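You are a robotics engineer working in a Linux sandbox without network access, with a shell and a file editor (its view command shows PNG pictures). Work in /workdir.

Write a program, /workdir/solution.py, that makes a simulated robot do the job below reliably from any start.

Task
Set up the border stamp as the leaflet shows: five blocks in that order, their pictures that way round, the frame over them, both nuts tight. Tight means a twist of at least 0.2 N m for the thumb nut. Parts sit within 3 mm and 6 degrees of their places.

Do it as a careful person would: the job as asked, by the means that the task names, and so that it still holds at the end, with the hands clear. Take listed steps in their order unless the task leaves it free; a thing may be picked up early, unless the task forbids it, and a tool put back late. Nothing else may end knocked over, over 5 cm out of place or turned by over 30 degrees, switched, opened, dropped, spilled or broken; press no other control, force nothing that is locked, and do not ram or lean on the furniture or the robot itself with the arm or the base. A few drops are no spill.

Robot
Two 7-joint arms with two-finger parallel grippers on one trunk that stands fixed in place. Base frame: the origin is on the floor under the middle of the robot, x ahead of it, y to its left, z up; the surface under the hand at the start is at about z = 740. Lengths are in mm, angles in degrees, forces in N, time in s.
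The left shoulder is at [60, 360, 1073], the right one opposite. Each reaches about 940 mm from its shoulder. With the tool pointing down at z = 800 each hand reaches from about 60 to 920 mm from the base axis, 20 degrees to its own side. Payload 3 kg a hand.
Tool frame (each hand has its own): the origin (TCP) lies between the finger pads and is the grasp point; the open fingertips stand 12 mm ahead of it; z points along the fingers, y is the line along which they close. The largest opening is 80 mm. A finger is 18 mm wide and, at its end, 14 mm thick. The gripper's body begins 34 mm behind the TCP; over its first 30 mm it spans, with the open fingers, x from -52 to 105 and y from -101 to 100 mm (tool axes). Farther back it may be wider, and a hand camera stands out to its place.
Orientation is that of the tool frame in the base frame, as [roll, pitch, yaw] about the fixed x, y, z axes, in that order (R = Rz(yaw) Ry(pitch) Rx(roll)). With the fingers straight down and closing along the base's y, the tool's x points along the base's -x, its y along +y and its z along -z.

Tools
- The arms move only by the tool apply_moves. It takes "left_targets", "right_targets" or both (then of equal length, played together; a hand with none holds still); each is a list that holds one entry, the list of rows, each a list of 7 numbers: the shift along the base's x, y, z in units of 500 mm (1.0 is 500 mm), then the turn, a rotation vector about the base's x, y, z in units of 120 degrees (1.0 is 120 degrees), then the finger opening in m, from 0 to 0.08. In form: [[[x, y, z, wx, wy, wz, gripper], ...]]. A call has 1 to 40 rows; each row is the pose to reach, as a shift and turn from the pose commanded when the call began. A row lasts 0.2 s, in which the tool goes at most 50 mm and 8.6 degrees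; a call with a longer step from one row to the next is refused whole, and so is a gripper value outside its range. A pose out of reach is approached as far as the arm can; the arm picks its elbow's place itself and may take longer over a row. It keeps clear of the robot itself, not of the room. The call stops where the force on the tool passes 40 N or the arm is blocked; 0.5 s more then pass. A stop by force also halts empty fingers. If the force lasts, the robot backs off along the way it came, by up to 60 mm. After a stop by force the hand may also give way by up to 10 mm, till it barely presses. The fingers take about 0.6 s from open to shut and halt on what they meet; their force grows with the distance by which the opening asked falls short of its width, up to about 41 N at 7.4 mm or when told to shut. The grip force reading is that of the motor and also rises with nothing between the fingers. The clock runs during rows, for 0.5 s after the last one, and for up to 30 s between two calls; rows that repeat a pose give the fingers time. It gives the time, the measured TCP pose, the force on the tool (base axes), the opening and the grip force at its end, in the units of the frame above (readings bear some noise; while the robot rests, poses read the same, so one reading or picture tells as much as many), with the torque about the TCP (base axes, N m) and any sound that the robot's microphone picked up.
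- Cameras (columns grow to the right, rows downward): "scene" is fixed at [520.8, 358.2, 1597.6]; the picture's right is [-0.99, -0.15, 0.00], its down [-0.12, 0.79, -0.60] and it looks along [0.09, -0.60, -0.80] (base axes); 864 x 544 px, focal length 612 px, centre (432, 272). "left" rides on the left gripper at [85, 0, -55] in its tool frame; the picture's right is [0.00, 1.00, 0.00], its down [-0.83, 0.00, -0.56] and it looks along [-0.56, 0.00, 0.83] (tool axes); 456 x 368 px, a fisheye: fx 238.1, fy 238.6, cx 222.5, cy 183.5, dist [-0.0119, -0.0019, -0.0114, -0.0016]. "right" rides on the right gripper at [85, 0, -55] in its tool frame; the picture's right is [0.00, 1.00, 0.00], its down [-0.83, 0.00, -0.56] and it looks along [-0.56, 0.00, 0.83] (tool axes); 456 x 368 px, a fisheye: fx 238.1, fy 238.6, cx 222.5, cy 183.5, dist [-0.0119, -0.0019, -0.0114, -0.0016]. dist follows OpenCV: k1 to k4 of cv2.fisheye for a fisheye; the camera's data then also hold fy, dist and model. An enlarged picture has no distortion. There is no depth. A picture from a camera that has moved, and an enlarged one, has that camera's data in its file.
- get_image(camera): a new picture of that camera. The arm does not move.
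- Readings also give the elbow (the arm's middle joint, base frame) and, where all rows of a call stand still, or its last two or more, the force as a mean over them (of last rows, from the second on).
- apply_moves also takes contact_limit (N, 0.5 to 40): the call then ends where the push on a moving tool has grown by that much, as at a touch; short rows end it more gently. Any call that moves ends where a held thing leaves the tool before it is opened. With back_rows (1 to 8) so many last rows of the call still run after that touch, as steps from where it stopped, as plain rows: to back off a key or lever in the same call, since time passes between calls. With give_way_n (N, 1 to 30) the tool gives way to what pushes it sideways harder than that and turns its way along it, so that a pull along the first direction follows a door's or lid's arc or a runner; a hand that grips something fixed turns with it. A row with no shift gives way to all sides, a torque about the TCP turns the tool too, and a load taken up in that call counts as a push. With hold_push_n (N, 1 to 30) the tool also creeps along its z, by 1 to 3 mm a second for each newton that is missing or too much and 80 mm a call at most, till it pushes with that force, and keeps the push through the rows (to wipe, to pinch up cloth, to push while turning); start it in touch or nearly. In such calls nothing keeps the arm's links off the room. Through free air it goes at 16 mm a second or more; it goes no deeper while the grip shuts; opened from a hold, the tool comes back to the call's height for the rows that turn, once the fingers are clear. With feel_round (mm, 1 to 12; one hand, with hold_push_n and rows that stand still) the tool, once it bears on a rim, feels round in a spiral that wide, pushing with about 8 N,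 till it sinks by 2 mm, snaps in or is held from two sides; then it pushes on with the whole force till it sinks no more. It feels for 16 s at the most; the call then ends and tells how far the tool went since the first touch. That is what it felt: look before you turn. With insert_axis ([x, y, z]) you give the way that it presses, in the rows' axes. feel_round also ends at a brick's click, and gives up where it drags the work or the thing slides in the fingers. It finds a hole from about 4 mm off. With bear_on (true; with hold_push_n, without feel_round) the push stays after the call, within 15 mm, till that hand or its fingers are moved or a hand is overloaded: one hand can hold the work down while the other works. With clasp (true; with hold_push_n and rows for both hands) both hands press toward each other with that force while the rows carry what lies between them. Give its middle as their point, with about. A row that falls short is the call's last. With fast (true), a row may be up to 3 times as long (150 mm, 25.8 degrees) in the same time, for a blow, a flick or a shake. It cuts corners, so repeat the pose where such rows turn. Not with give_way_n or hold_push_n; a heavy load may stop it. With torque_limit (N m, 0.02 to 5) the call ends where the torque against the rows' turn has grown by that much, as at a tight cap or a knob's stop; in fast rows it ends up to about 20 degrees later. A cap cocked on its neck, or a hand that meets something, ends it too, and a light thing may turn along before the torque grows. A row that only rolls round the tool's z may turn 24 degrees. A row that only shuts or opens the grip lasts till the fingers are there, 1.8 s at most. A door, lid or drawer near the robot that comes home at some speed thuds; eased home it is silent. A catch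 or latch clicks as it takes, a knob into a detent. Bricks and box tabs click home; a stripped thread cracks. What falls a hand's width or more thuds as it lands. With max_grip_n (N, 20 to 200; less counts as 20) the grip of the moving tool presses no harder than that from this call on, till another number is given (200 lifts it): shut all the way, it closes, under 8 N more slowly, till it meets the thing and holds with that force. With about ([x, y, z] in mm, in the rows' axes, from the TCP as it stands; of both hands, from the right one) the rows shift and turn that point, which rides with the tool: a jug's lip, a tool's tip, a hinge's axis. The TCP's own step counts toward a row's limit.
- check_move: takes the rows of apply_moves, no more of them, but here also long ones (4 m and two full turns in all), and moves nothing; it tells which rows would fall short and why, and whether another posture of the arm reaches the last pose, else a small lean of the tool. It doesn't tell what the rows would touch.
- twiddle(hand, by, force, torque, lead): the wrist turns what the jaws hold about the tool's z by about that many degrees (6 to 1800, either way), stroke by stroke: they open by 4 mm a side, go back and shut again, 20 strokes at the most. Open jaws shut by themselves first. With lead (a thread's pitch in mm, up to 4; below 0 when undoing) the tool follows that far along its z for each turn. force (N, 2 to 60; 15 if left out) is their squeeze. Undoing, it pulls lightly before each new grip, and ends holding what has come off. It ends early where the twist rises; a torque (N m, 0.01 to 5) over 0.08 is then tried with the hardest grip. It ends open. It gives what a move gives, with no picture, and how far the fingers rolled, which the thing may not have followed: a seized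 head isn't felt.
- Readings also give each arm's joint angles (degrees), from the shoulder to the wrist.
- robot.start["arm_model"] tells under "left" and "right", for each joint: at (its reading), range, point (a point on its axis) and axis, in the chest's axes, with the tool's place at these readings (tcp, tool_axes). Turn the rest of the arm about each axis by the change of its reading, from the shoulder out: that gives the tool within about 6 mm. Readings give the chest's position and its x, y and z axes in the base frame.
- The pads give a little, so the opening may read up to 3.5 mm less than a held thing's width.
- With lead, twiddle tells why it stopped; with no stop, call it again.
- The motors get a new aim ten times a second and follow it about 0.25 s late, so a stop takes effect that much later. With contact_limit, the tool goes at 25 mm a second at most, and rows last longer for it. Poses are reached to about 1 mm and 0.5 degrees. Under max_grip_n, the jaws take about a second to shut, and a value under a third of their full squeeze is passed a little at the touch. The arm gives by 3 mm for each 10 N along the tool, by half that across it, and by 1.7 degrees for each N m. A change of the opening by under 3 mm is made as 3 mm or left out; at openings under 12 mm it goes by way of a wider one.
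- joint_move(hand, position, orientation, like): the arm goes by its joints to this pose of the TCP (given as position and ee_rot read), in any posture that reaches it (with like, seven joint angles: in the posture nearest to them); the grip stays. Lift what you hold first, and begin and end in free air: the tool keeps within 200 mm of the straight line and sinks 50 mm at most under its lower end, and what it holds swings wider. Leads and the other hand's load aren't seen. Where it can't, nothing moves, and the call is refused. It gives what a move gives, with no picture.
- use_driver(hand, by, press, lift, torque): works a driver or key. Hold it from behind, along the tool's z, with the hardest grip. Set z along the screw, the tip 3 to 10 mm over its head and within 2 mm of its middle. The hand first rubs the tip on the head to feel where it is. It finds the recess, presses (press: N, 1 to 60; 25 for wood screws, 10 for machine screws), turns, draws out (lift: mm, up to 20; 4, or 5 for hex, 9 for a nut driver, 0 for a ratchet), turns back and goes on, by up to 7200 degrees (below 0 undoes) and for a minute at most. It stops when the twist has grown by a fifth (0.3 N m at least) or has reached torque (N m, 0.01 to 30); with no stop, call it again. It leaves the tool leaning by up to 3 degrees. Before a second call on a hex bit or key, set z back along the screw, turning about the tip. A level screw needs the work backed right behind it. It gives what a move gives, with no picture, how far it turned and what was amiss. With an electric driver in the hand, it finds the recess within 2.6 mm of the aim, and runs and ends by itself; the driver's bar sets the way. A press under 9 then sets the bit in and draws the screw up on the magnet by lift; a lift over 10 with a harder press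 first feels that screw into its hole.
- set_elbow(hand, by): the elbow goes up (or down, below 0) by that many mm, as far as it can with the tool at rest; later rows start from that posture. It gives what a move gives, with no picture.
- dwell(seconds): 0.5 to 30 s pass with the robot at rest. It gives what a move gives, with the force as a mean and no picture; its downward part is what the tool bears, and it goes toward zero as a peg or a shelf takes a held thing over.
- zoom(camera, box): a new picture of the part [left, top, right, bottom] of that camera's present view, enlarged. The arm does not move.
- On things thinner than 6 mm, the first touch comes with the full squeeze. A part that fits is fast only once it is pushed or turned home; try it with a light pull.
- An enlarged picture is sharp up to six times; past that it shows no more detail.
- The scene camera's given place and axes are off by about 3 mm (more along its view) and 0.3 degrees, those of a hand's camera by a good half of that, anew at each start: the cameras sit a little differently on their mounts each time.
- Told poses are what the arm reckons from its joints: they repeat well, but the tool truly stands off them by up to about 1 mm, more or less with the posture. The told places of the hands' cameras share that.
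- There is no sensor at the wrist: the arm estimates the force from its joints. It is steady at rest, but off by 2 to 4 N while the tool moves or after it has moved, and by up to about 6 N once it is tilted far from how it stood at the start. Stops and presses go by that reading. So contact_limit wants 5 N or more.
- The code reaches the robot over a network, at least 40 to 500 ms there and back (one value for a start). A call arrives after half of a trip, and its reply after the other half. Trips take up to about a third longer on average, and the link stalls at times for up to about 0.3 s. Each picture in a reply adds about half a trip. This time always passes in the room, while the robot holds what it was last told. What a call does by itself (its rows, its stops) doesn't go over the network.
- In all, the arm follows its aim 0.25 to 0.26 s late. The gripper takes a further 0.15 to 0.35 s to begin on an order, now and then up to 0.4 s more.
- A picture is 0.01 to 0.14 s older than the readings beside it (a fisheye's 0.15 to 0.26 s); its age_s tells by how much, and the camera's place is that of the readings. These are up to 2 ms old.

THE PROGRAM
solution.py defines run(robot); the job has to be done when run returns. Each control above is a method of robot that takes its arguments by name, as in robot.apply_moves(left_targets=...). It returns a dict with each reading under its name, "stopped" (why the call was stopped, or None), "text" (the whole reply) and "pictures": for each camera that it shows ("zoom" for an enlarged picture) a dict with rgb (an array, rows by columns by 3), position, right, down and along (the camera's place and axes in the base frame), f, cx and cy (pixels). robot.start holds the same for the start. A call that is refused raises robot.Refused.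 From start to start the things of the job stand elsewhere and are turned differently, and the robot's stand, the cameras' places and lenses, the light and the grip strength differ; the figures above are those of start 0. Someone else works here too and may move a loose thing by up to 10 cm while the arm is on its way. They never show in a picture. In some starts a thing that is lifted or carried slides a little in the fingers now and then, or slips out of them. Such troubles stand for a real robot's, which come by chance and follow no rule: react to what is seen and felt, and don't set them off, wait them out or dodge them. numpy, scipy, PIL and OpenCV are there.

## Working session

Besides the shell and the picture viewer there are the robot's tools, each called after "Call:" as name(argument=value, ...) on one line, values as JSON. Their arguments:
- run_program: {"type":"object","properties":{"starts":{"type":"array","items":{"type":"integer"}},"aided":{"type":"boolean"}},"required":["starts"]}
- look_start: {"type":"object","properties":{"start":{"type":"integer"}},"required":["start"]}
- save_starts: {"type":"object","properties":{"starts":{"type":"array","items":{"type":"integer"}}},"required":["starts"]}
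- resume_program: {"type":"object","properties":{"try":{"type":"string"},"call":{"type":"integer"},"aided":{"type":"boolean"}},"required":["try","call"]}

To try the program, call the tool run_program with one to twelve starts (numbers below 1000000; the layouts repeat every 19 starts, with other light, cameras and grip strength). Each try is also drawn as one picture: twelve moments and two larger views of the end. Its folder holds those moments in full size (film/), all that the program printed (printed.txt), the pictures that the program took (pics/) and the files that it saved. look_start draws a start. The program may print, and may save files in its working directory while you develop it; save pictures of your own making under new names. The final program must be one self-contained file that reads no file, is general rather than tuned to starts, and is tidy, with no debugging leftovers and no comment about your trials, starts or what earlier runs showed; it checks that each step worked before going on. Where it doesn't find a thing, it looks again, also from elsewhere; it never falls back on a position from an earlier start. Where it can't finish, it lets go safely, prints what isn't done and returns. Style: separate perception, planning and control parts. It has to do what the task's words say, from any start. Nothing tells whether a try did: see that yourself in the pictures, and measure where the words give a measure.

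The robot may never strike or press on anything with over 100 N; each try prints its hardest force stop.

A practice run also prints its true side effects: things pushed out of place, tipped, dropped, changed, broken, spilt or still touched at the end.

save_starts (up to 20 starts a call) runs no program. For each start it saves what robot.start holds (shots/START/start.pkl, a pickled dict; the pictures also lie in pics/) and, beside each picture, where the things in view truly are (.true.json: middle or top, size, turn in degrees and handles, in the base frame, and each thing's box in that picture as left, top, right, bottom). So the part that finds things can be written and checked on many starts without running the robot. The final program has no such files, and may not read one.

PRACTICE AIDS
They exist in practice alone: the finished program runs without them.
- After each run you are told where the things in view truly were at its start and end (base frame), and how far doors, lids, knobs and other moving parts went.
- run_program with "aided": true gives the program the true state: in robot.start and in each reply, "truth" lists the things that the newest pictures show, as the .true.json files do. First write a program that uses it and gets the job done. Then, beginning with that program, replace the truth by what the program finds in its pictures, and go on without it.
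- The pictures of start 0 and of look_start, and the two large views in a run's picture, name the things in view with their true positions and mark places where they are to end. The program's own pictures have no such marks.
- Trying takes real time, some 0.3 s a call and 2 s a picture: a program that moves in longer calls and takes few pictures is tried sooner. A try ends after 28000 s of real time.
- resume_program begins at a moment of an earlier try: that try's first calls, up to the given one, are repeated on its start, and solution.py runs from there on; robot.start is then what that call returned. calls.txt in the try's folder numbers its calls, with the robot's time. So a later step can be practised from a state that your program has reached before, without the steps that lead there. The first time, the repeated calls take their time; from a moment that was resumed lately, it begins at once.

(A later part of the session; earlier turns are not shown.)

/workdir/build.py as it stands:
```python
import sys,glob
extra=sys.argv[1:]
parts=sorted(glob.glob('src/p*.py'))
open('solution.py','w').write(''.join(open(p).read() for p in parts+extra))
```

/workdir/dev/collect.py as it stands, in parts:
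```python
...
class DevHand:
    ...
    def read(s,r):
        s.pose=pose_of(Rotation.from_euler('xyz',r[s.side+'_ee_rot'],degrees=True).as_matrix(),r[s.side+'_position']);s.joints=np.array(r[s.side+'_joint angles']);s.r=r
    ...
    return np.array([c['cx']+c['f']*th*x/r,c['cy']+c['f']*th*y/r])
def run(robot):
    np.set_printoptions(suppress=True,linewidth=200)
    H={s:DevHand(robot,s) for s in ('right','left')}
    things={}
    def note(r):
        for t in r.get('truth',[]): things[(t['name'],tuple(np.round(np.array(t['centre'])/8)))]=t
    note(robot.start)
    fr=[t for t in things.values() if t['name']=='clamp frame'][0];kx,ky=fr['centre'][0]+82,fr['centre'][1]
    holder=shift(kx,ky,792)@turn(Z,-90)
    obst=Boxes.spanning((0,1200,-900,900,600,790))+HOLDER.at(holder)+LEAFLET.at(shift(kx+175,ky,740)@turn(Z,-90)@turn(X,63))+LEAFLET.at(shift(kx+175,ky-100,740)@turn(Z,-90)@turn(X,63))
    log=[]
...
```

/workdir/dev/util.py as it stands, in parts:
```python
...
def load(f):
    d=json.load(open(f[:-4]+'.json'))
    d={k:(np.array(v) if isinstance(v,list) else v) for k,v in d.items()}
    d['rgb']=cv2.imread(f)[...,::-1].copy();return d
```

Call:
run_program(starts=[1,14,15,16], aided=true)

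```text
start 1: the program ran to its end; ended at 67 s after 45 calls; force stops 0; side effects: none; picture: runs/010_start1/film.png
truly, at the start (base frame, mm): orange carrot block middle [837.0, -269.0, 760.0], turned -80.0 degrees; yellow flower block middle [752.0, 126.0, 767.0], turned 140.0 degrees; pink rabbit block middle [779.0, -362.0, 767.0], turned -46.0 degrees; blue egg block middle [791.0, -160.0, 767.0], turned -170.0 degrees; red heart block middle [806.0, 105.0, 767.0], turned 153.0 degrees; clamp frame middle [616.0, -149.0, 759.0], turned -90.0 degrees; thumb nut middle [642.0, 101.0, 754.0], turned 1.0 degrees; thumb nut middle [572.0, -422.0, 751.0], turned 164.0 degrees; stamp holder middle [698.0, -149.0, 779.0], turned -90.0 degrees; green star block middle [703.0, -329.0, 767.0], turned -90.0 degrees; stamp kit board middle [698.0, -149.0, 763.0], turned -90.0 degrees
truly, at the end (base frame, mm): orange carrot block middle [837.0, -269.0, 760.0], turned -80.0 degrees; yellow flower block middle [752.0, 126.0, 767.0], turned 140.0 degrees; pink rabbit block middle [779.0, -362.0, 767.0], turned -46.0 degrees; blue egg block middle [791.0, -160.0, 767.0], turned -170.0 degrees; red heart block middle [806.0, 105.0, 767.0], turned 153.0 degrees; clamp frame middle [616.0, -149.0, 759.0], turned -90.0 degrees; thumb nut middle [642.0, 101.0, 754.0], turned 1.0 degrees; thumb nut middle [572.0, -422.0, 751.0], turned 164.0 degrees; green star block middle [703.0, -329.0, 767.0], turned -90.0 degrees
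 30.  0. 87.  5. 78. 16.] None
right [ 718. -249.  990.    0.    0.   90.] 14 [0.9 0.2] [ -4.   25.7  15.9  96.   -8.1  59.4 -75.4] [ 10.  25.  -0.  96.  -0.  59. -80.] None
right [ 698. -153.  981.    0.    0.   90.] 3 [0.8 0.2] [  2.9  27.3  17.7  95.5  -9.6  58.8 -66.1] [ 18.  26.  -0.  96.  -0.  58. -72.] None
right [ 694. -149.  981.    0.    0.    0.] 12 [0.3 0.4] [14.7 25.6  4.3 96.7 -2.5 57.6 19.9] [18. 26. -0. 97. -0. 58. 18.] None
right [ 696. -146.  981.    0.    0.  -60.] 8 [0.4 0.3] [22.5 26.  -4.5 95.9  2.2 57.8 77.4] [19. 26. -0. 96. -0. 58. 79.] None
right [ 612. -149.  948.    0.    0.    0.] 8 [0.5 0.2] [ 16.7  15.7   4.4 117.   -1.8  47.4  21.9] [ 21.  16.  -0. 117.  -0.  47.  21.] None
right [ 567. -414.  831.    0.    0.   80.] 10 [0.8 0.3] [-13.   18.7   6.4 135.3  -5.1  26.1 -82.4] [ -6.  18.  -0. 135.  -0.  26. -86.] None
right [ 569. -418.  831.    0.    0.  -40.] 16 [0.6 0.3] [  8.4  19.4 -13.7 134.9  10.8  26.4  25.8] [ -6.  19.  -0. 135.  -0.  26.  34.] None
right [ 779. -363.  861.    0.    0.   40.] 11 [1.  0.3] [ -2.4  43.9   2.6  85.   -2.2  50.9 -39.1] [ -0.  44.  -0.  85.  -0.  51. -40.] None
right [ 699. -331.  856.    0.    0.   40.] 2 [0.9 0.2] [ -0.3  32.    3.1 106.7  -2.7  41.5 -35.5] [  3.  32.  -0. 107.  -0.  41. -37.] None
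right [ 828. -230.  833.  -26.  -10.  -70.] 18 [0.6 0.3] [ 33.2  63.7 -30.1  64.3  -1.5  54.7  89.8] [ 15.  60.  -1.  63. -32.  59. 102.] None
right [ 794. -158.  851.    0.    0.   80.] 23 [0.6 0.4] [  7.9  54.7  11.2  68.  -10.4  58.1 -59.9] [ 15.  54.   0.  68.  -0.  58. -65.] None
right [637.  98. 839.   0.   0.  40.] 7 [0.9 0.2] [34.8 49.8  5.  77.8 -4.7 52.7  0.7] [38. 50.  0. 78. -0. 52. -2.] None
right [778.  80. 842.  18. -21.  40.] 4 [0.4 0.3] [25.6 60.8  8.  67.7 -3.1 24.5 -9.8] [ 31.  60.   1.  68.   8.  24. -16.] None
right [742. 109. 853.  15.  -3.  80.] 8 [0.6 0.3] [ 22.8  66.8  19.5  50.3  -7.5  54.4 -46.9] [ 32.  66.   0.  50.  13.  55. -54.] None
right [ 758. -209.  960.    0.    0.    0.] 12 [0.2 0.1] [12.4 35.6 -0.2 83.5  0.1 61.  12.2] [12. 35. -0. 84. -0. 61. 12.] None
right [ 836. -282.  877.    0.  -15.    0.] 4 [1.  0.2] [ 7.4 47.3 -1.9 80.7 -0.5 37.1  6.6] [ 6. 47. -0. 81. -2. 37.  8.] None
right [ 380. -420. 1050.    0.    0.    0.] 12 [1.5 0.4] [ -3.2 -40.3  -7.1 158.7  -5.   61.2  -6.3] [-11. -40.  -0. 158.  -0.  61. -11.] None
left [ 380.  400. 1050.    0.    0.    0.] 1 [0.8 0.4] [ -0.6 -40.7  -6.1 158.7  -4.9  61.9  -3. ] [ -7. -41.   0. 159.  -0.  62.  -7.] None

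start 14: the program ran to its end; ended at 72 s after 42 calls; force stops 0; side effects: none; picture: runs/010_start14/film.png
truly, at the start (base frame, mm): orange carrot block middle [618.0, -471.0, 767.0], turned 177.0 degrees; yellow flower block middle [654.0, 198.0, 760.0], turned 99.0 degrees; pink rabbit block middle [643.0, -390.0, 767.0], turned -32.0 degrees; blue egg block middle [740.0, -103.0, 767.0], turned 69.0 degrees; red heart block middle [807.0, 130.0, 752.0], turned 100.0 degrees; clamp frame middle [566.0, -149.0, 759.0], turned -90.0 degrees; thumb nut middle [597.0, 114.0, 754.0], turned 41.0 degrees; thumb nut middle [529.0, -362.0, 754.0], turned 137.0 degrees; green star block middle [653.0, -329.0, 767.0], turned -90.0 degrees; stamp holder middle [648.0, -149.0, 779.0], turned -90.0 degrees; stamp kit board middle [648.0, -149.0, 763.0], turned -90.0 degrees
truly, at the end (base frame, mm): orange carrot block middle [618.0, -471.0, 767.0], turned 177.0 degrees; yellow flower block middle [654.0, 198.0, 760.0], turned 99.0 degrees; pink rabbit block middle [643.0, -390.0, 767.0], turned -32.0 degrees; blue egg block middle [740.0, -103.0, 767.0], turned 69.0 degrees; red heart block middle [807.0, 130.0, 752.0], turned 100.0 degrees; clamp frame middle [566.0, -149.0, 759.0], turned -90.0 degrees; thumb nut middle [597.0, 114.0, 754.0], turned 41.0 degrees; thumb nut middle [529.0, -362.0, 754.0], turned 137.0 degrees; green star block middle [653.0, -329.0, 767.0], turned -90.0 degrees
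 -2.] None
right [ 618. -149.  990.    0.   15.    0.] 6 [0.7 0.2] [ 12.4  21.1   7.8 100.2   2.3  72.9  19.1] [ 19.  21.   0. 100.   5.  73.  17.] None
right [ 668. -249.  990.    0.    0.   90.] 14 [0.6 0.4] [ -2.7  17.1  14.2 108.6  -5.5  55.1 -75.9] [ 10.  17.  -0. 109.  -0.  55. -80.] None
right [ 648. -153.  981.    0.    0.   90.] 3 [0.6 0.2] [  3.6  18.8  17.1 108.   -6.5  54.2 -66.2] [ 19.  18.  -0. 108.  -0.  54. -71.] None
right [ 644. -149.  981.    0.    0.    0.] 12 [0.5 0.1] [ 14.2  17.8   6.1 108.6  -2.3  53.8  21.3] [ 20.  18.  -0. 109.  -0.  54.  20.] None
right [ 646. -146.  981.    0.    0.  -60.] 8 [0.4 0.1] [ 21.1  18.2  -1.2 107.8   0.5  54.   79.8] [ 20.  18.  -0. 108.  -0.  54.  80.] None
right [ 562. -149.  948.    0.    0.    0.] 8 [0.3 0.2] [ 16.8   8.8   6.  127.   -1.6  44.2  24. ] [ 23.   9.  -0. 127.  -0.  44.  23.] None
right [ 620. -470.  851.    0.    0.   40.] 8 [0.3 0.3] [-10.8  23.2  -0.3 122.9   0.3  33.8 -51.6] [-11.  23.  -0. 123.  -0.  34. -51.] None
right [ 642. -397.  855.    0.    0.  -40.] 11 [0.6 0.2] [  9.1  25.  -12.6 119.9   9.1  36.1  30.4] [ -4.  24.  -0. 120.  -0.  35.  36.] None
right [ 528. -370.  844.    0.    0.  -40.] 3 [0.4 0.1] [ 13.   12.  -13.3 143.5   6.6  25.1  34.1] [ -1.  12.  -0. 144.  -0.  25.  39.] None
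right [ 653. -331.  854.    0.    0.   80.] 16 [0.3 0.2] [ -5.1  26.2   8.  117.6  -6.1  36.7 -73. ] [  3.  26.  -0. 118.  -0.  36. -77.] None
right [735. -99. 856.   0.   0.   0.] 11 [0.9 0.4] [24.  45.5 -3.6 82.7  3.2 51.8 19.1] [21. 45. -0. 83. -0. 52. 21.] None
right [593. 119. 846.   0.   0.  40.] 6 [1.1 0.2] [38.3 45.2  4.6 85.1 -4.6 49.8  4.6] [42. 45. -0. 85. -0. 50.  2.] None
right [777. 113. 829.  18. -21.  40.] 5 [0.4 0.3] [29.  66.6  6.8 58.6 -3.4 27.5 -7.4] [ 33.  66.   1.  59.   6.  27. -12.] None
right [640. 196. 849.   0. -15.   0.] 8 [1.  0.4] [ 52.9  58.  -11.5  65.5  -2.1  46.6  49.1] [ 46.  57.  -1.  65. -13.  48.  54.] None
right [ 708. -209.  960.    0.    0.    0.] 10 [1.  0.3] [ 23.5  27.4 -12.   97.7   6.9  55.9   9. ] [13. 27. -0. 98. -0. 55. 13.] None
right [ 806. -283.  901.    0.    0.    0.] 4 [0.8 0.2] [ 13.7  47.7 -11.3  72.6   9.6  60.7   1.3] [ 6. 47. -0. 73. -0. 60.  6.] None
right [ 380. -420. 1050.    0.    0.    0.] 11 [1.1 0.1] [  8.3 -41.8 -18.1 158.2 -13.4  62.8   0.9] [-11. -40.  -0. 158.  -0.  61. -11.] None
left [ 380.  400. 1050.    0.    0.    0.] 1 [0.8 0.4] [  5.8 -41.6 -12.3 158.8  -9.4  62.3   1.2] [ -7. -41.  -0. 159.  -0.  62.  -7.] None

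start 15: the program ran to its end; ended at 63 s after 46 calls; force stops 0; side effects: none; picture: runs/010_start15/film.png
truly, at the start (base frame, mm): orange carrot block middle [598.0, -414.0, 767.0], turned 178.0 degrees; yellow flower block middle [813.0, -148.0, 752.0], turned -91.0 degrees; pink rabbit block middle [779.0, -458.0, 764.0], turned -46.0 degrees; blue egg block middle [726.0, -63.0, 767.0], turned 161.0 degrees; red heart block middle [657.0, 94.0, 767.0], turned 72.0 degrees; clamp frame middle [566.0, -199.0, 759.0], turned -90.0 degrees; thumb nut middle [616.0, -41.0, 754.0], turned -80.0 degrees; thumb nut middle [706.0, -525.0, 754.0], turned 16.0 degrees; green star block middle [653.0, -379.0, 767.0], turned -90.0 degrees; stamp holder middle [648.0, -199.0, 779.0], turned -90.0 degrees; stamp kit board middle [648.0, -199.0, 763.0], turned -90.0 degrees
truly, at the end (base frame, mm): orange carrot block middle [598.0, -414.0, 767.0], turned 178.0 degrees; yellow flower block middle [813.0, -148.0, 752.0], turned -91.0 degrees; pink rabbit block middle [779.0, -458.0, 764.0], turned -46.0 degrees; blue egg block middle [698.0, 7.0, 767.0], turned 162.0 degrees; red heart block middle [657.0, 94.0, 767.0], turned 72.0 degrees; clamp frame middle [566.0, -199.0, 759.0], turned -90.0 degrees; thumb nut middle [616.0, -41.0, 754.0], turned -80.0 degrees; thumb nut middle [706.0, -525.0, 754.0], turned 16.0 degrees; green star block middle [653.0, -379.0, 767.0], turned -90.0 degrees; stamp holder middle [648.0, -199.0, 779.0], turned -90.0 degrees
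-0.  54. -84.] None
right [ 648. -203.  981.    0.    0.   90.] 3 [0.7 0.3] [  0.8  16.3  15.1 111.2  -5.2  53.4 -71.7] [ 15.  16.  -0. 112.  -0.  53. -75.] None
right [ 644. -199.  981.    0.    0.    0.] 12 [0.4 0.3] [ 10.7  15.4   5.1 111.9  -1.9  53.   16.8] [ 15.  15.  -0. 112.  -0.  53.  15.] None
right [ 646. -196.  981.    0.    0.  -60.] 8 [0.9 0.1] [ 17.   15.8  -1.4 111.6   0.3  52.6  75.5] [ 16.  16.  -0. 112.  -0.  53.  76.] None
right [ 562. -199.  948.    0.    0.    0.] 8 [0.7 0.1] [ 13.1   6.1   4.8 130.6  -0.7  43.4  18.4] [ 18.   6.  -0. 131.  -0.  43.  18.] None
right [ 701. -521.  836.    0.    0.   40.] 9 [0.8 0.4] [-14.9  37.1   0.8 101.5  -0.8  41.1 -53.9] [-14.  37.  -0. 101.  -0.  42. -54.] None
right [ 782. -458.  850.    0.    0.    0.] 6 [0.6 0.5] [ -3.6  47.4  -5.5  80.6   5.6  52.6 -10.7] [-8. 47. -0. 81. -0. 52. -8.] None
right [ 782. -460.  850.    0.    0.  -40.] 6 [1.2 0.4] [  2.1  47.6 -12.9  81.2  11.5  52.4  26.1] [-8. 47. -0. 81. -0. 52. 32.] None
right [ 598. -410.  860.    0.    0.   40.] 11 [0.4 0.1] [ -6.6  18.3   1.3 129.3  -0.6  32.4 -44.8] [ -5.  18.  -0. 129.  -0.  32. -45.] None
right [ 655. -376.  853.    0.    0.   80.] 6 [0.5 0.2] [-10.   26.5   8.6 117.2  -6.6  36.9 -77.3] [ -2.  26.  -0. 117.  -0.  36. -82.] None
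right [ 815. -146.  845.    0.    0.    0.] 11 [0.6 0.4] [17.7 62.1 -3.5 54.2  3.7 64.2 14.5] [16. 61. -0. 55. -0. 63. 16.] None
right [ 797. -132.  843.  -10.  -11.  -40.] 7 [0.7 0.2] [ 32.4  54.  -18.3  75.1   1.8  45.2  61.2] [ 20.  52.  -1.  74. -17.  47.  70.] None
right [722. -60. 852.   0.   0. -70.] 6 [0.5 0.4] [ 37.8  48.3 -17.6  81.   16.1  53.4  85.9] [24. 46. -0. 82. -0. 52. 94.] None
right [614. -45. 841.   0.   0.  80.] 19 [0.5 0.3] [ 19.1  33.8  11.2 107.3 -10.2  39.7 -43.7] [ 30.  33.  -0. 107.  -0.  39. -50.] None
right [662.  93. 860.   0.   0.   0.] 11 [0.6 0.2] [38.4 51.2 -2.2 71.7  2.3 57.1 35.8] [37. 51. -0. 72. -0. 57. 37.] None
right [ 708. -259.  960.    0.    0.    0.] 9 [0.6 0.2] [ 16.9  25.3  -9.2 100.8   5.1  54.4   5.5] [  9.  25.  -0. 101.  -0.  54.   9.] None
right [ 776. -301.  901.    0.    0.    0.] 3 [0.5 0.4] [11.9 40.8 -9.  84.4  6.7 55.3  1.5] [ 5. 40. -0. 84. -0. 55.  5.] None
right [ 380. -420. 1050.    0.    0.    0.] 10 [0.4 0.4] [  5.1 -41.1 -15.2 158.1 -10.9  62.4  -1.6] [-11. -40.  -0. 158.  -0.  61. -11.] None
left [ 380.  400. 1050.    0.    0.    0.] 1 [0.9 0.3] [  2.5 -40.9  -9.1 158.6  -7.1  62.2  -1. ] [ -7. -41.   0. 159.   0.  62.  -7.] None

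start 16: the program ran to its end; ended at 65 s after 44 calls; force stops 0; side effects: none; picture: runs/010_start16/film.png
truly, at the start (base frame, mm): orange carrot block middle [845.0, -271.0, 761.0], turned -91.0 degrees; yellow flower block middle [691.0, 106.0, 767.0], turned -84.0 degrees; pink rabbit block middle [748.0, -400.0, 767.0], turned -38.0 degrees; blue egg block middle [768.0, 117.0, 767.0], turned 158.0 degrees; red heart block middle [800.0, -99.0, 767.0], turned -16.0 degrees; clamp frame middle [616.0, -199.0, 759.0], turned -90.0 degrees; thumb nut middle [633.0, 10.0, 754.0], turned 71.0 degrees; thumb nut middle [775.0, -310.0, 754.0], turned 119.0 degrees; green star block middle [703.0, -379.0, 767.0], turned -90.0 degrees; stamp holder middle [698.0, -199.0, 779.0], turned -90.0 degrees; stamp kit board middle [698.0, -199.0, 763.0], turned -90.0 degrees
truly, at the end (base frame, mm): orange carrot block middle [845.0, -271.0, 761.0], turned -91.0 degrees; yellow flower block middle [691.0, 106.0, 767.0], turned -84.0 degrees; pink rabbit block middle [748.0, -400.0, 767.0], turned -38.0 degrees; blue egg block middle [768.0, 117.0, 767.0], turned 158.0 degrees; red heart block middle [800.0, -99.0, 767.0], turned -16.0 degrees; clamp frame middle [616.0, -199.0, 759.0], turned -90.0 degrees; thumb nut middle [633.0, 10.0, 754.0], turned 71.0 degrees; thumb nut middle [775.0, -310.0, 754.0], turned 119.0 degrees; green star block middle [703.0, -379.0, 767.0], turned -90.0 degrees
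 [0.5 0.1] [ 7.5 27.3  7.6 90.4  0.3 77.2 14.6] [14. 27.  0. 91.  4. 77. 12.] None
right [ 718. -299.  990.    0.    0.   90.] 14 [0.3 0.3] [ -9.5  24.7  16.9  97.9  -7.9  58.6 -80. ] [  5.  24.  -0.  98.  -0.  58. -85.] None
right [ 698. -203.  981.    0.    0.   90.] 3 [0.9 0.3] [ -2.5  24.7  18.8  99.5  -9.6  57.3 -70.1] [ 14.  24.  -0. 100.  -0.  57. -76.] None
right [ 694. -199.  981.    0.    0.    0.] 12 [1.  0.2] [  9.   23.3   5.9 100.3  -2.6  56.4  15.9] [ 14.  23.  -0. 100.  -0.  57.  14.] None
right [ 696. -196.  981.    0.    0.  -60.] 8 [0.7 0.2] [16.9 23.5 -2.7 99.7  1.2 56.8 73.9] [ 14.  24.  -0. 100.  -0.  57.  74.] None
right [ 612. -199.  948.    0.    0.    0.] 8 [0.6 0.3] [ 10.9  13.2   5.5 120.7  -1.8  46.   17.2] [ 16.  13.  -0. 121.  -0.  46.  16.] None
right [ 744. -400.  856.    0.    0.  -40.] 6 [0.7 0.4] [ 1.3 39.  -5.4 94.6  4.8 46.8 34.1] [-3. 39. -0. 95. -0. 46. 37.] None
right [ 708. -382.  856.    0.    0.   40.] 11 [0.4 0.3] [-10.6  33.5   9.4 104.7  -8.   42.3 -37.1] [ -2.  33.  -0. 105.  -0.  42. -42.] None
right [ 777. -302.  840.    0.    0.    0.] 6 [0.8 0.2] [ 2.7 46.3  2.4 83.9 -2.  49.9  5.7] [ 5. 46. -0. 84. -0. 50.  5.] None
right [ 834. -233.  839.  -26.  -10.  -70.] 13 [0.3 0.4] [ 29.5  63.2 -25.1  61.6  -7.2  56.8  91.5] [ 15.  60.  -1.  61. -32.  60. 101.] None
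right [ 827. -270.  846.    0.  -15.    0.] 13 [0.4 0.2] [ 4.6 49.   2.8 82.8 -6.6 33.3 11.3] [ 7. 49. -0. 83. -3. 33.  9.] None
right [ 803. -101.  855.    0.    0.  -40.] 7 [0.5 0.2] [20.4 61.4 -2.2 54.1  2.2 64.6 58.2] [19. 61. -0. 54. -0. 65. 59.] None
right [633.  17. 841.   0.   0. -40.] 5 [0.3 0.3] [32.9 40.3  0.4 94.6 -0.2 45.3 73.7] [33. 40. -0. 95. -0. 45. 73.] None
right [691. 108. 858.   0.   0.   0.] 6 [0.6 0.2] [32.5 60.8  7.5 55.  -7.1 64.5 39. ] [37. 60. -0. 56. -0. 64. 37.] None
right [746. 106. 856.  10. -11.  40.] 7 [0.4 0.2] [ 25.8  62.3  13.9  58.1 -13.6  46.1  -0.9] [34. 61.  0. 59.  2. 45. -7.] None
right [ 758. -259.  960.    0.    0.    0.] 9 [0.2 0.3] [ 4.3 34.   5.  86.4 -3.5 59.9 10.2] [ 8. 34. -0. 87. -0. 60.  8.] None
right [ 807. -343.  901.    0.    0.    0.] 3 [0.6 0.3] [-1.3 46.3  3.6 74.2 -2.7 59.3  2.5] [ 1. 46. -0. 74. -0. 60.  1.] None
right [ 380. -420. 1050.    0.    0.    0.] 11 [0.5 0.4] [-10.6 -39.8   0.  158.5   0.   61.3 -10.2] [-11. -40.  -0. 158.  -0.  61. -11.] None
left [ 380.  400. 1050.    0.    0.    0.] 1 [0.5 0.3] [  4.1 -41.  -10.8 158.5  -7.8  62.4  -0.3] [ -7. -41.   0. 159.   0.  62.  -7.] None
```

```bash
cd /workdir
python3 - <<'E'
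import pickle,cv2,numpy as np
rows=[]
for s in (1,14,15,16):
    log,th=pickle.load(open(f'runs/010_start{s}/log.pkl','rb'))
    a=[cv2.resize(p['rgb'],(200,200),interpolation=cv2.INTER_AREA) for t,h,p,T in log if isinstance(t,dict)]
    a=a[:9]+[np.zeros((200,200,3),'u1')]*(9-len(a));rows.append(np.hstack(a))
log,th=pickle.load(open(f'runs/010_start14/log.pkl','rb'))
b=[p['rgb'] for t,h,p,T in log if t=='survey'][1:5]
rows.append(cv2.resize(np.hstack(b),(1800,363)))
b=[p['rgb'] for t,h,p,T in log if t in('holder','frame','panel')]
rows.append(cv2.resize(np.hstack(b),(1800,360),interpolation=cv2.INTER_AREA))
cv2.imwrite('pics/a.png',np.vstack(rows)[...,::-1])
E
```

```text
(no output)
```

View /workdir/pics/a.png

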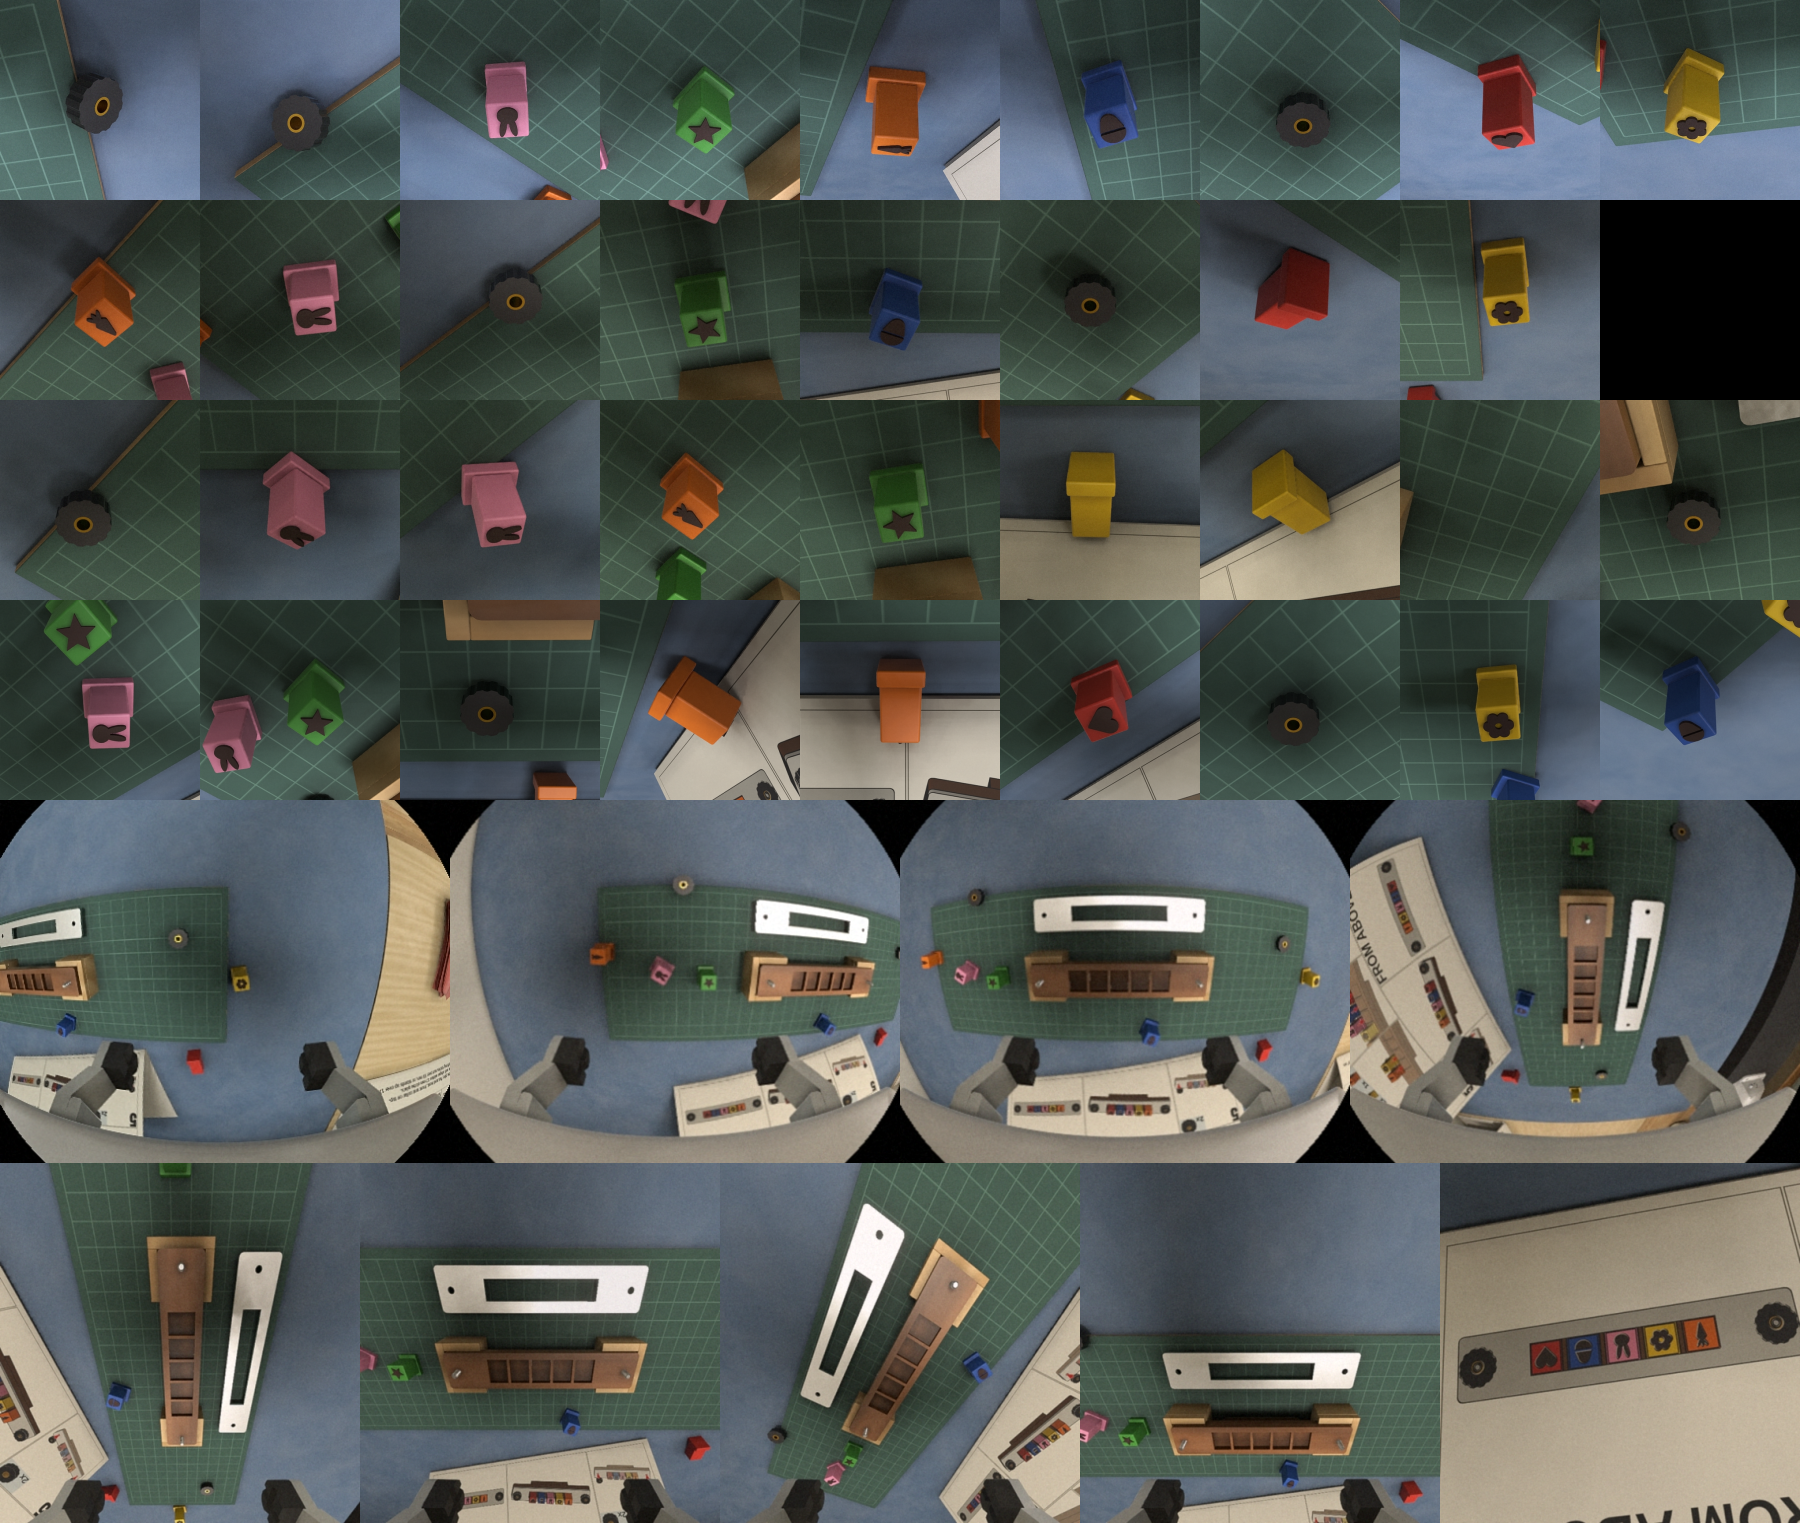

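```bash
cd /workdir; python3 - <<'E'
s=open('dev/collect.py').read()
s=s.replace("def run(robot):\n","def run(robot):\n    import sys;sys.stdout=open('out.txt','w')\n")
open('dev/collect.py','w').write(s)
E
python3 build.py dev/collect.py
```

```text
(no output)
```

Call:
run_program(starts=[22,29,31,37,26,36], aided=true)

```text
start 22: the program ran to its end; ended at 60 s after 44 calls; force stops 0; side effects: none; picture: runs/011_start22/film.png
truly, at the start (base frame, mm): orange carrot block middle [794.0, -333.0, 767.0], turned 74.0 degrees; yellow flower block middle [769.0, -206.0, 767.0], turned -1.0 degrees; pink rabbit block middle [759.0, -409.0, 767.0], turned 12.0 degrees; blue egg block middle [717.0, 212.0, 751.0], turned 117.0 degrees; red heart block middle [789.0, 23.0, 767.0], turned -18.0 degrees; clamp frame middle [616.0, -149.0, 759.0], turned -90.0 degrees; thumb nut middle [675.0, 81.0, 754.0], turned -147.0 degrees; thumb nut middle [587.0, -339.0, 754.0], turned 124.0 degrees; green star block middle [703.0, -329.0, 767.0], turned -90.0 degrees
truly, at the end (base frame, mm): orange carrot block middle [794.0, -333.0, 767.0], turned 74.0 degrees; yellow flower block middle [769.0, -206.0, 767.0], turned -1.0 degrees; pink rabbit block middle [759.0, -409.0, 767.0], turned 12.0 degrees; blue egg block middle [717.0, 212.0, 751.0], turned 117.0 degrees; red heart block middle [789.0, 23.0, 767.0], turned -18.0 degrees; clamp frame middle [616.0, -149.0, 759.0], turned -90.0 degrees; thumb nut middle [675.0, 81.0, 754.0], turned -147.0 degrees; thumb nut middle [587.0, -339.0, 754.0], turned 124.0 degrees; green star block middle [703.0, -329.0, 767.0], turned -90.0 degrees

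start 29: the program ran to its end; ended at 87 s after 46 calls; force stops 0; side effects: none; picture: runs/011_start29/film.png
truly, at the start (base frame, mm): orange carrot block middle [741.0, -418.0, 767.0], turned -152.0 degrees; yellow flower block middle [798.0, -183.0, 767.0], turned 2.0 degrees; pink rabbit block middle [762.0, -236.0, 767.0], turned 124.0 degrees; blue egg block middle [849.0, 33.0, 751.0], turned 36.0 degrees; red heart block middle [752.0, -178.0, 767.0], turned 56.0 degrees; clamp frame middle [616.0, -149.0, 759.0], turned -90.0 degrees; thumb nut middle [646.0, 130.0, 754.0], turned 47.0 degrees; thumb nut middle [702.0, -488.0, 748.0], turned 0.0 degrees; green star block middle [703.0, -329.0, 767.0], turned -90.0 degrees; stamp holder middle [698.0, -149.0, 779.0], turned -90.0 degrees; stamp kit board middle [698.0, -149.0, 763.0], turned -90.0 degrees
truly, at the end (base frame, mm): orange carrot block middle [741.0, -418.0, 767.0], turned -152.0 degrees; yellow flower block middle [798.0, -183.0, 767.0], turned 2.0 degrees; pink rabbit block middle [762.0, -236.0, 767.0], turned 124.0 degrees; blue egg block middle [849.0, 33.0, 751.0], turned 36.0 degrees; red heart block middle [752.0, -178.0, 767.0], turned 56.0 degrees; clamp frame middle [616.0, -149.0, 759.0], turned -90.0 degrees; thumb nut middle [646.0, 130.0, 754.0], turned 47.0 degrees; thumb nut middle [702.0, -488.0, 748.0], turned 0.0 degrees; green star block middle [703.0, -329.0, 767.0], turned -90.0 degrees

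start 31: the program ran to its end; ended at 65 s after 44 calls; force stops 0; side effects: none; picture: runs/011_start31/film.png
truly, at the start (base frame, mm): orange carrot block middle [745.0, -323.0, 767.0], turned 171.0 degrees; yellow flower block middle [785.0, 0.0, 760.0], turned 162.0 degrees; pink rabbit block middle [487.0, -394.0, 752.0], turned 67.0 degrees; blue egg block middle [728.0, -155.0, 767.0], turned -121.0 degrees; red heart block middle [712.0, -40.0, 767.0], turned -136.0 degrees; clamp frame middle [566.0, -249.0, 759.0], turned -90.0 degrees; thumb nut middle [617.0, -56.0, 754.0], turned -142.0 degrees; thumb nut middle [606.0, -402.0, 754.0], turned 171.0 degrees; green star block middle [653.0, -429.0, 767.0], turned -90.0 degrees; stamp holder middle [648.0, -249.0, 779.0], turned -90.0 degrees; stamp kit board middle [648.0, -249.0, 763.0], turned -90.0 degrees
truly, at the end (base frame, mm): orange carrot block middle [745.0, -323.0, 767.0], turned 171.0 degrees; yellow flower block middle [785.0, 0.0, 760.0], turned 162.0 degrees; pink rabbit block middle [487.0, -394.0, 752.0], turned 67.0 degrees; blue egg block middle [728.0, -155.0, 767.0], turned -121.0 degrees; red heart block middle [712.0, -40.0, 767.0], turned -136.0 degrees; clamp frame middle [566.0, -249.0, 759.0], turned -90.0 degrees; thumb nut middle [617.0, -56.0, 754.0], turned -142.0 degrees; thumb nut middle [606.0, -402.0, 754.0], turned 171.0 degrees; green star block middle [653.0, -429.0, 767.0], turned -90.0 degrees; stamp holder middle [648.0, -249.0, 779.0], turned -90.0 degrees; stamp kit board middle [648.0, -249.0, 763.0], turned -90.0 degrees

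start 37: the program ran to its end; ended at 81 s after 47 calls; force stops 0; side effects: none; picture: runs/011_start37/film.png
truly, at the start (base frame, mm): orange carrot block middle [834.0, -226.0, 763.0], turned -75.0 degrees; yellow flower block middle [836.0, -103.0, 760.0], turned 34.0 degrees; pink rabbit block middle [765.0, -257.0, 767.0], turned 73.0 degrees; blue egg block middle [852.0, 86.0, 751.0], turned -48.0 degrees; red heart block middle [786.0, -146.0, 767.0], turned 84.0 degrees; clamp frame middle [616.0, -149.0, 759.0], turned -90.0 degrees; thumb nut middle [607.0, 7.0, 754.0], turned -123.0 degrees; thumb nut middle [659.0, -372.0, 754.0], turned -103.0 degrees; green star block middle [703.0, -329.0, 767.0], turned -90.0 degrees; stamp holder middle [698.0, -149.0, 779.0], turned -90.0 degrees; stamp kit board middle [698.0, -149.0, 763.0], turned -90.0 degrees
truly, at the end (base frame, mm): orange carrot block middle [834.0, -226.0, 763.0], turned -75.0 degrees; yellow flower block middle [836.0, -103.0, 760.0], turned 34.0 degrees; pink rabbit block middle [765.0, -257.0, 767.0], turned 73.0 degrees; blue egg block middle [852.0, 86.0, 751.0], turned -48.0 degrees; red heart block middle [786.0, -146.0, 767.0], turned 84.0 degrees; clamp frame middle [616.0, -149.0, 759.0], turned -90.0 degrees; thumb nut middle [607.0, 7.0, 754.0], turned -123.0 degrees; thumb nut middle [659.0, -372.0, 754.0], turned -103.0 degrees; green star block middle [703.0, -329.0, 767.0], turned -90.0 degrees

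start 26: the program ran to its end; ended at 59 s after 44 calls; force stops 0; side effects: none; picture: runs/011_start26/film.png
truly, at the start (base frame, mm): orange carrot block middle [739.0, -386.0, 767.0], turned 150.0 degrees; yellow flower block middle [630.0, 42.0, 767.0], turned 160.0 degrees; pink rabbit block middle [586.0, -405.0, 767.0], turned 23.0 degrees; blue egg block middle [787.0, -57.0, 760.0], turned 156.0 degrees; red heart block middle [681.0, 201.0, 763.0], turned 154.0 degrees; clamp frame middle [566.0, -149.0, 759.0], turned -90.0 degrees; thumb nut middle [555.0, 145.0, 754.0], turned 157.0 degrees; thumb nut middle [704.0, -306.0, 754.0], turned 133.0 degrees; green star block middle [653.0, -329.0, 767.0], turned -90.0 degrees; stamp holder middle [648.0, -149.0, 779.0], turned -90.0 degrees; stamp kit board middle [648.0, -149.0, 763.0], turned -90.0 degrees
truly, at the end (base frame, mm): orange carrot block middle [739.0, -386.0, 767.0], turned 150.0 degrees; yellow flower block middle [630.0, 42.0, 767.0], turned 160.0 degrees; pink rabbit block middle [586.0, -405.0, 767.0], turned 23.0 degrees; blue egg block middle [787.0, -57.0, 760.0], turned 156.0 degrees; red heart block middle [681.0, 201.0, 763.0], turned 154.0 degrees; clamp frame middle [566.0, -149.0, 759.0], turned -90.0 degrees; thumb nut middle [555.0, 145.0, 754.0], turned 157.0 degrees; thumb nut middle [704.0, -306.0, 754.0], turned 133.0 degrees; green star block middle [653.0, -329.0, 767.0], turned -90.0 degrees

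start 36: the program ran to its end; ended at 77 s after 44 calls; force stops 0; side effects: none; picture: runs/011_start36/film.png
truly, at the start (base frame, mm): orange carrot block middle [761.0, -349.0, 767.0], turned -72.0 degrees; yellow flower block middle [850.0, -148.0, 751.0], turned -21.0 degrees; pink rabbit block middle [656.0, -412.0, 767.0], turned -127.0 degrees; blue egg block middle [743.0, 84.0, 767.0], turned 131.0 degrees; red heart block middle [754.0, -110.0, 767.0], turned 14.0 degrees; clamp frame middle [616.0, -149.0, 759.0], turned -90.0 degrees; thumb nut middle [636.0, 57.0, 754.0], turned 29.0 degrees; thumb nut middle [746.0, -255.0, 754.0], turned -179.0 degrees; stamp holder middle [698.0, -149.0, 779.0], turned -90.0 degrees; green star block middle [703.0, -329.0, 767.0], turned -90.0 degrees; stamp kit board middle [698.0, -149.0, 763.0], turned -90.0 degrees; stamp leaflet middle [996.0, -95.0, 873.0], turned -82.0 degrees
truly, at the end (base frame, mm): orange carrot block middle [761.0, -349.0, 767.0], turned -72.0 degrees; yellow flower block middle [850.0, -148.0, 751.0], turned -21.0 degrees; pink rabbit block middle [656.0, -412.0, 767.0], turned -127.0 degrees; blue egg block middle [743.0, 84.0, 767.0], turned 131.0 degrees; red heart block middle [754.0, -110.0, 767.0], turned 14.0 degrees; clamp frame middle [616.0, -149.0, 759.0], turned -90.0 degrees; thumb nut middle [636.0, 57.0, 754.0], turned 29.0 degrees; thumb nut middle [746.0, -255.0, 754.0], turned -179.0 degrees; green star block middle [703.0, -329.0, 767.0], turned -90.0 degrees
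```

```bash
cd /workdir; python3 - <<'E'
import pickle,cv2,numpy as np,glob
N=900
def chroma(rgb):
    a=rgb.astype(float)+2;s=a.sum(-1)
    return np.stack([(a[...,0]-a[...,1])/s*np.sqrt(1.5), (a[...,0]+a[...,1]-2*a[...,2])/s*np.sqrt(.5)],-1)
M=np.full((N,2*N,3),255,'u1')
for f in sorted(glob.glob('runs/01[01]_*/log.pkl')):
    log,th=pickle.load(open(f,'rb'))
    for t,h,p,T in log:
        if isinstance(t,dict) or t in('holder','panel'):
            im=cv2.GaussianBlur(p['rgb'],(0,0),1.0)[::5,::5].reshape(-1,3);im=im[im.max(1)>22]
            c=chroma(im);x=(c[:,0]*480+380).astype(int).clip(0,N-1);y=(-c[:,1]*480+450).astype(int).clip(0,N-1)
            M[y,x+(0 if isinstance(t,dict) else N)]=im
for o in (0,N):
  for v in np.arange(-.8,1.01,.2):
    cv2.line(M,(int(v*480+380)+o,0),(int(v*480+380)+o,N),(200,200,200) if abs(v)>.01 else (0,0,0),1);cv2.line(M,(o,int(-v*480+450)),(o+N,int(-v*480+450)),(200,200,200) if abs(v)>.01 else (0,0,0),1)
cv2.imwrite('pics/a.png',M[60:850,:,::-1])
E
```

```text
(no output)
```

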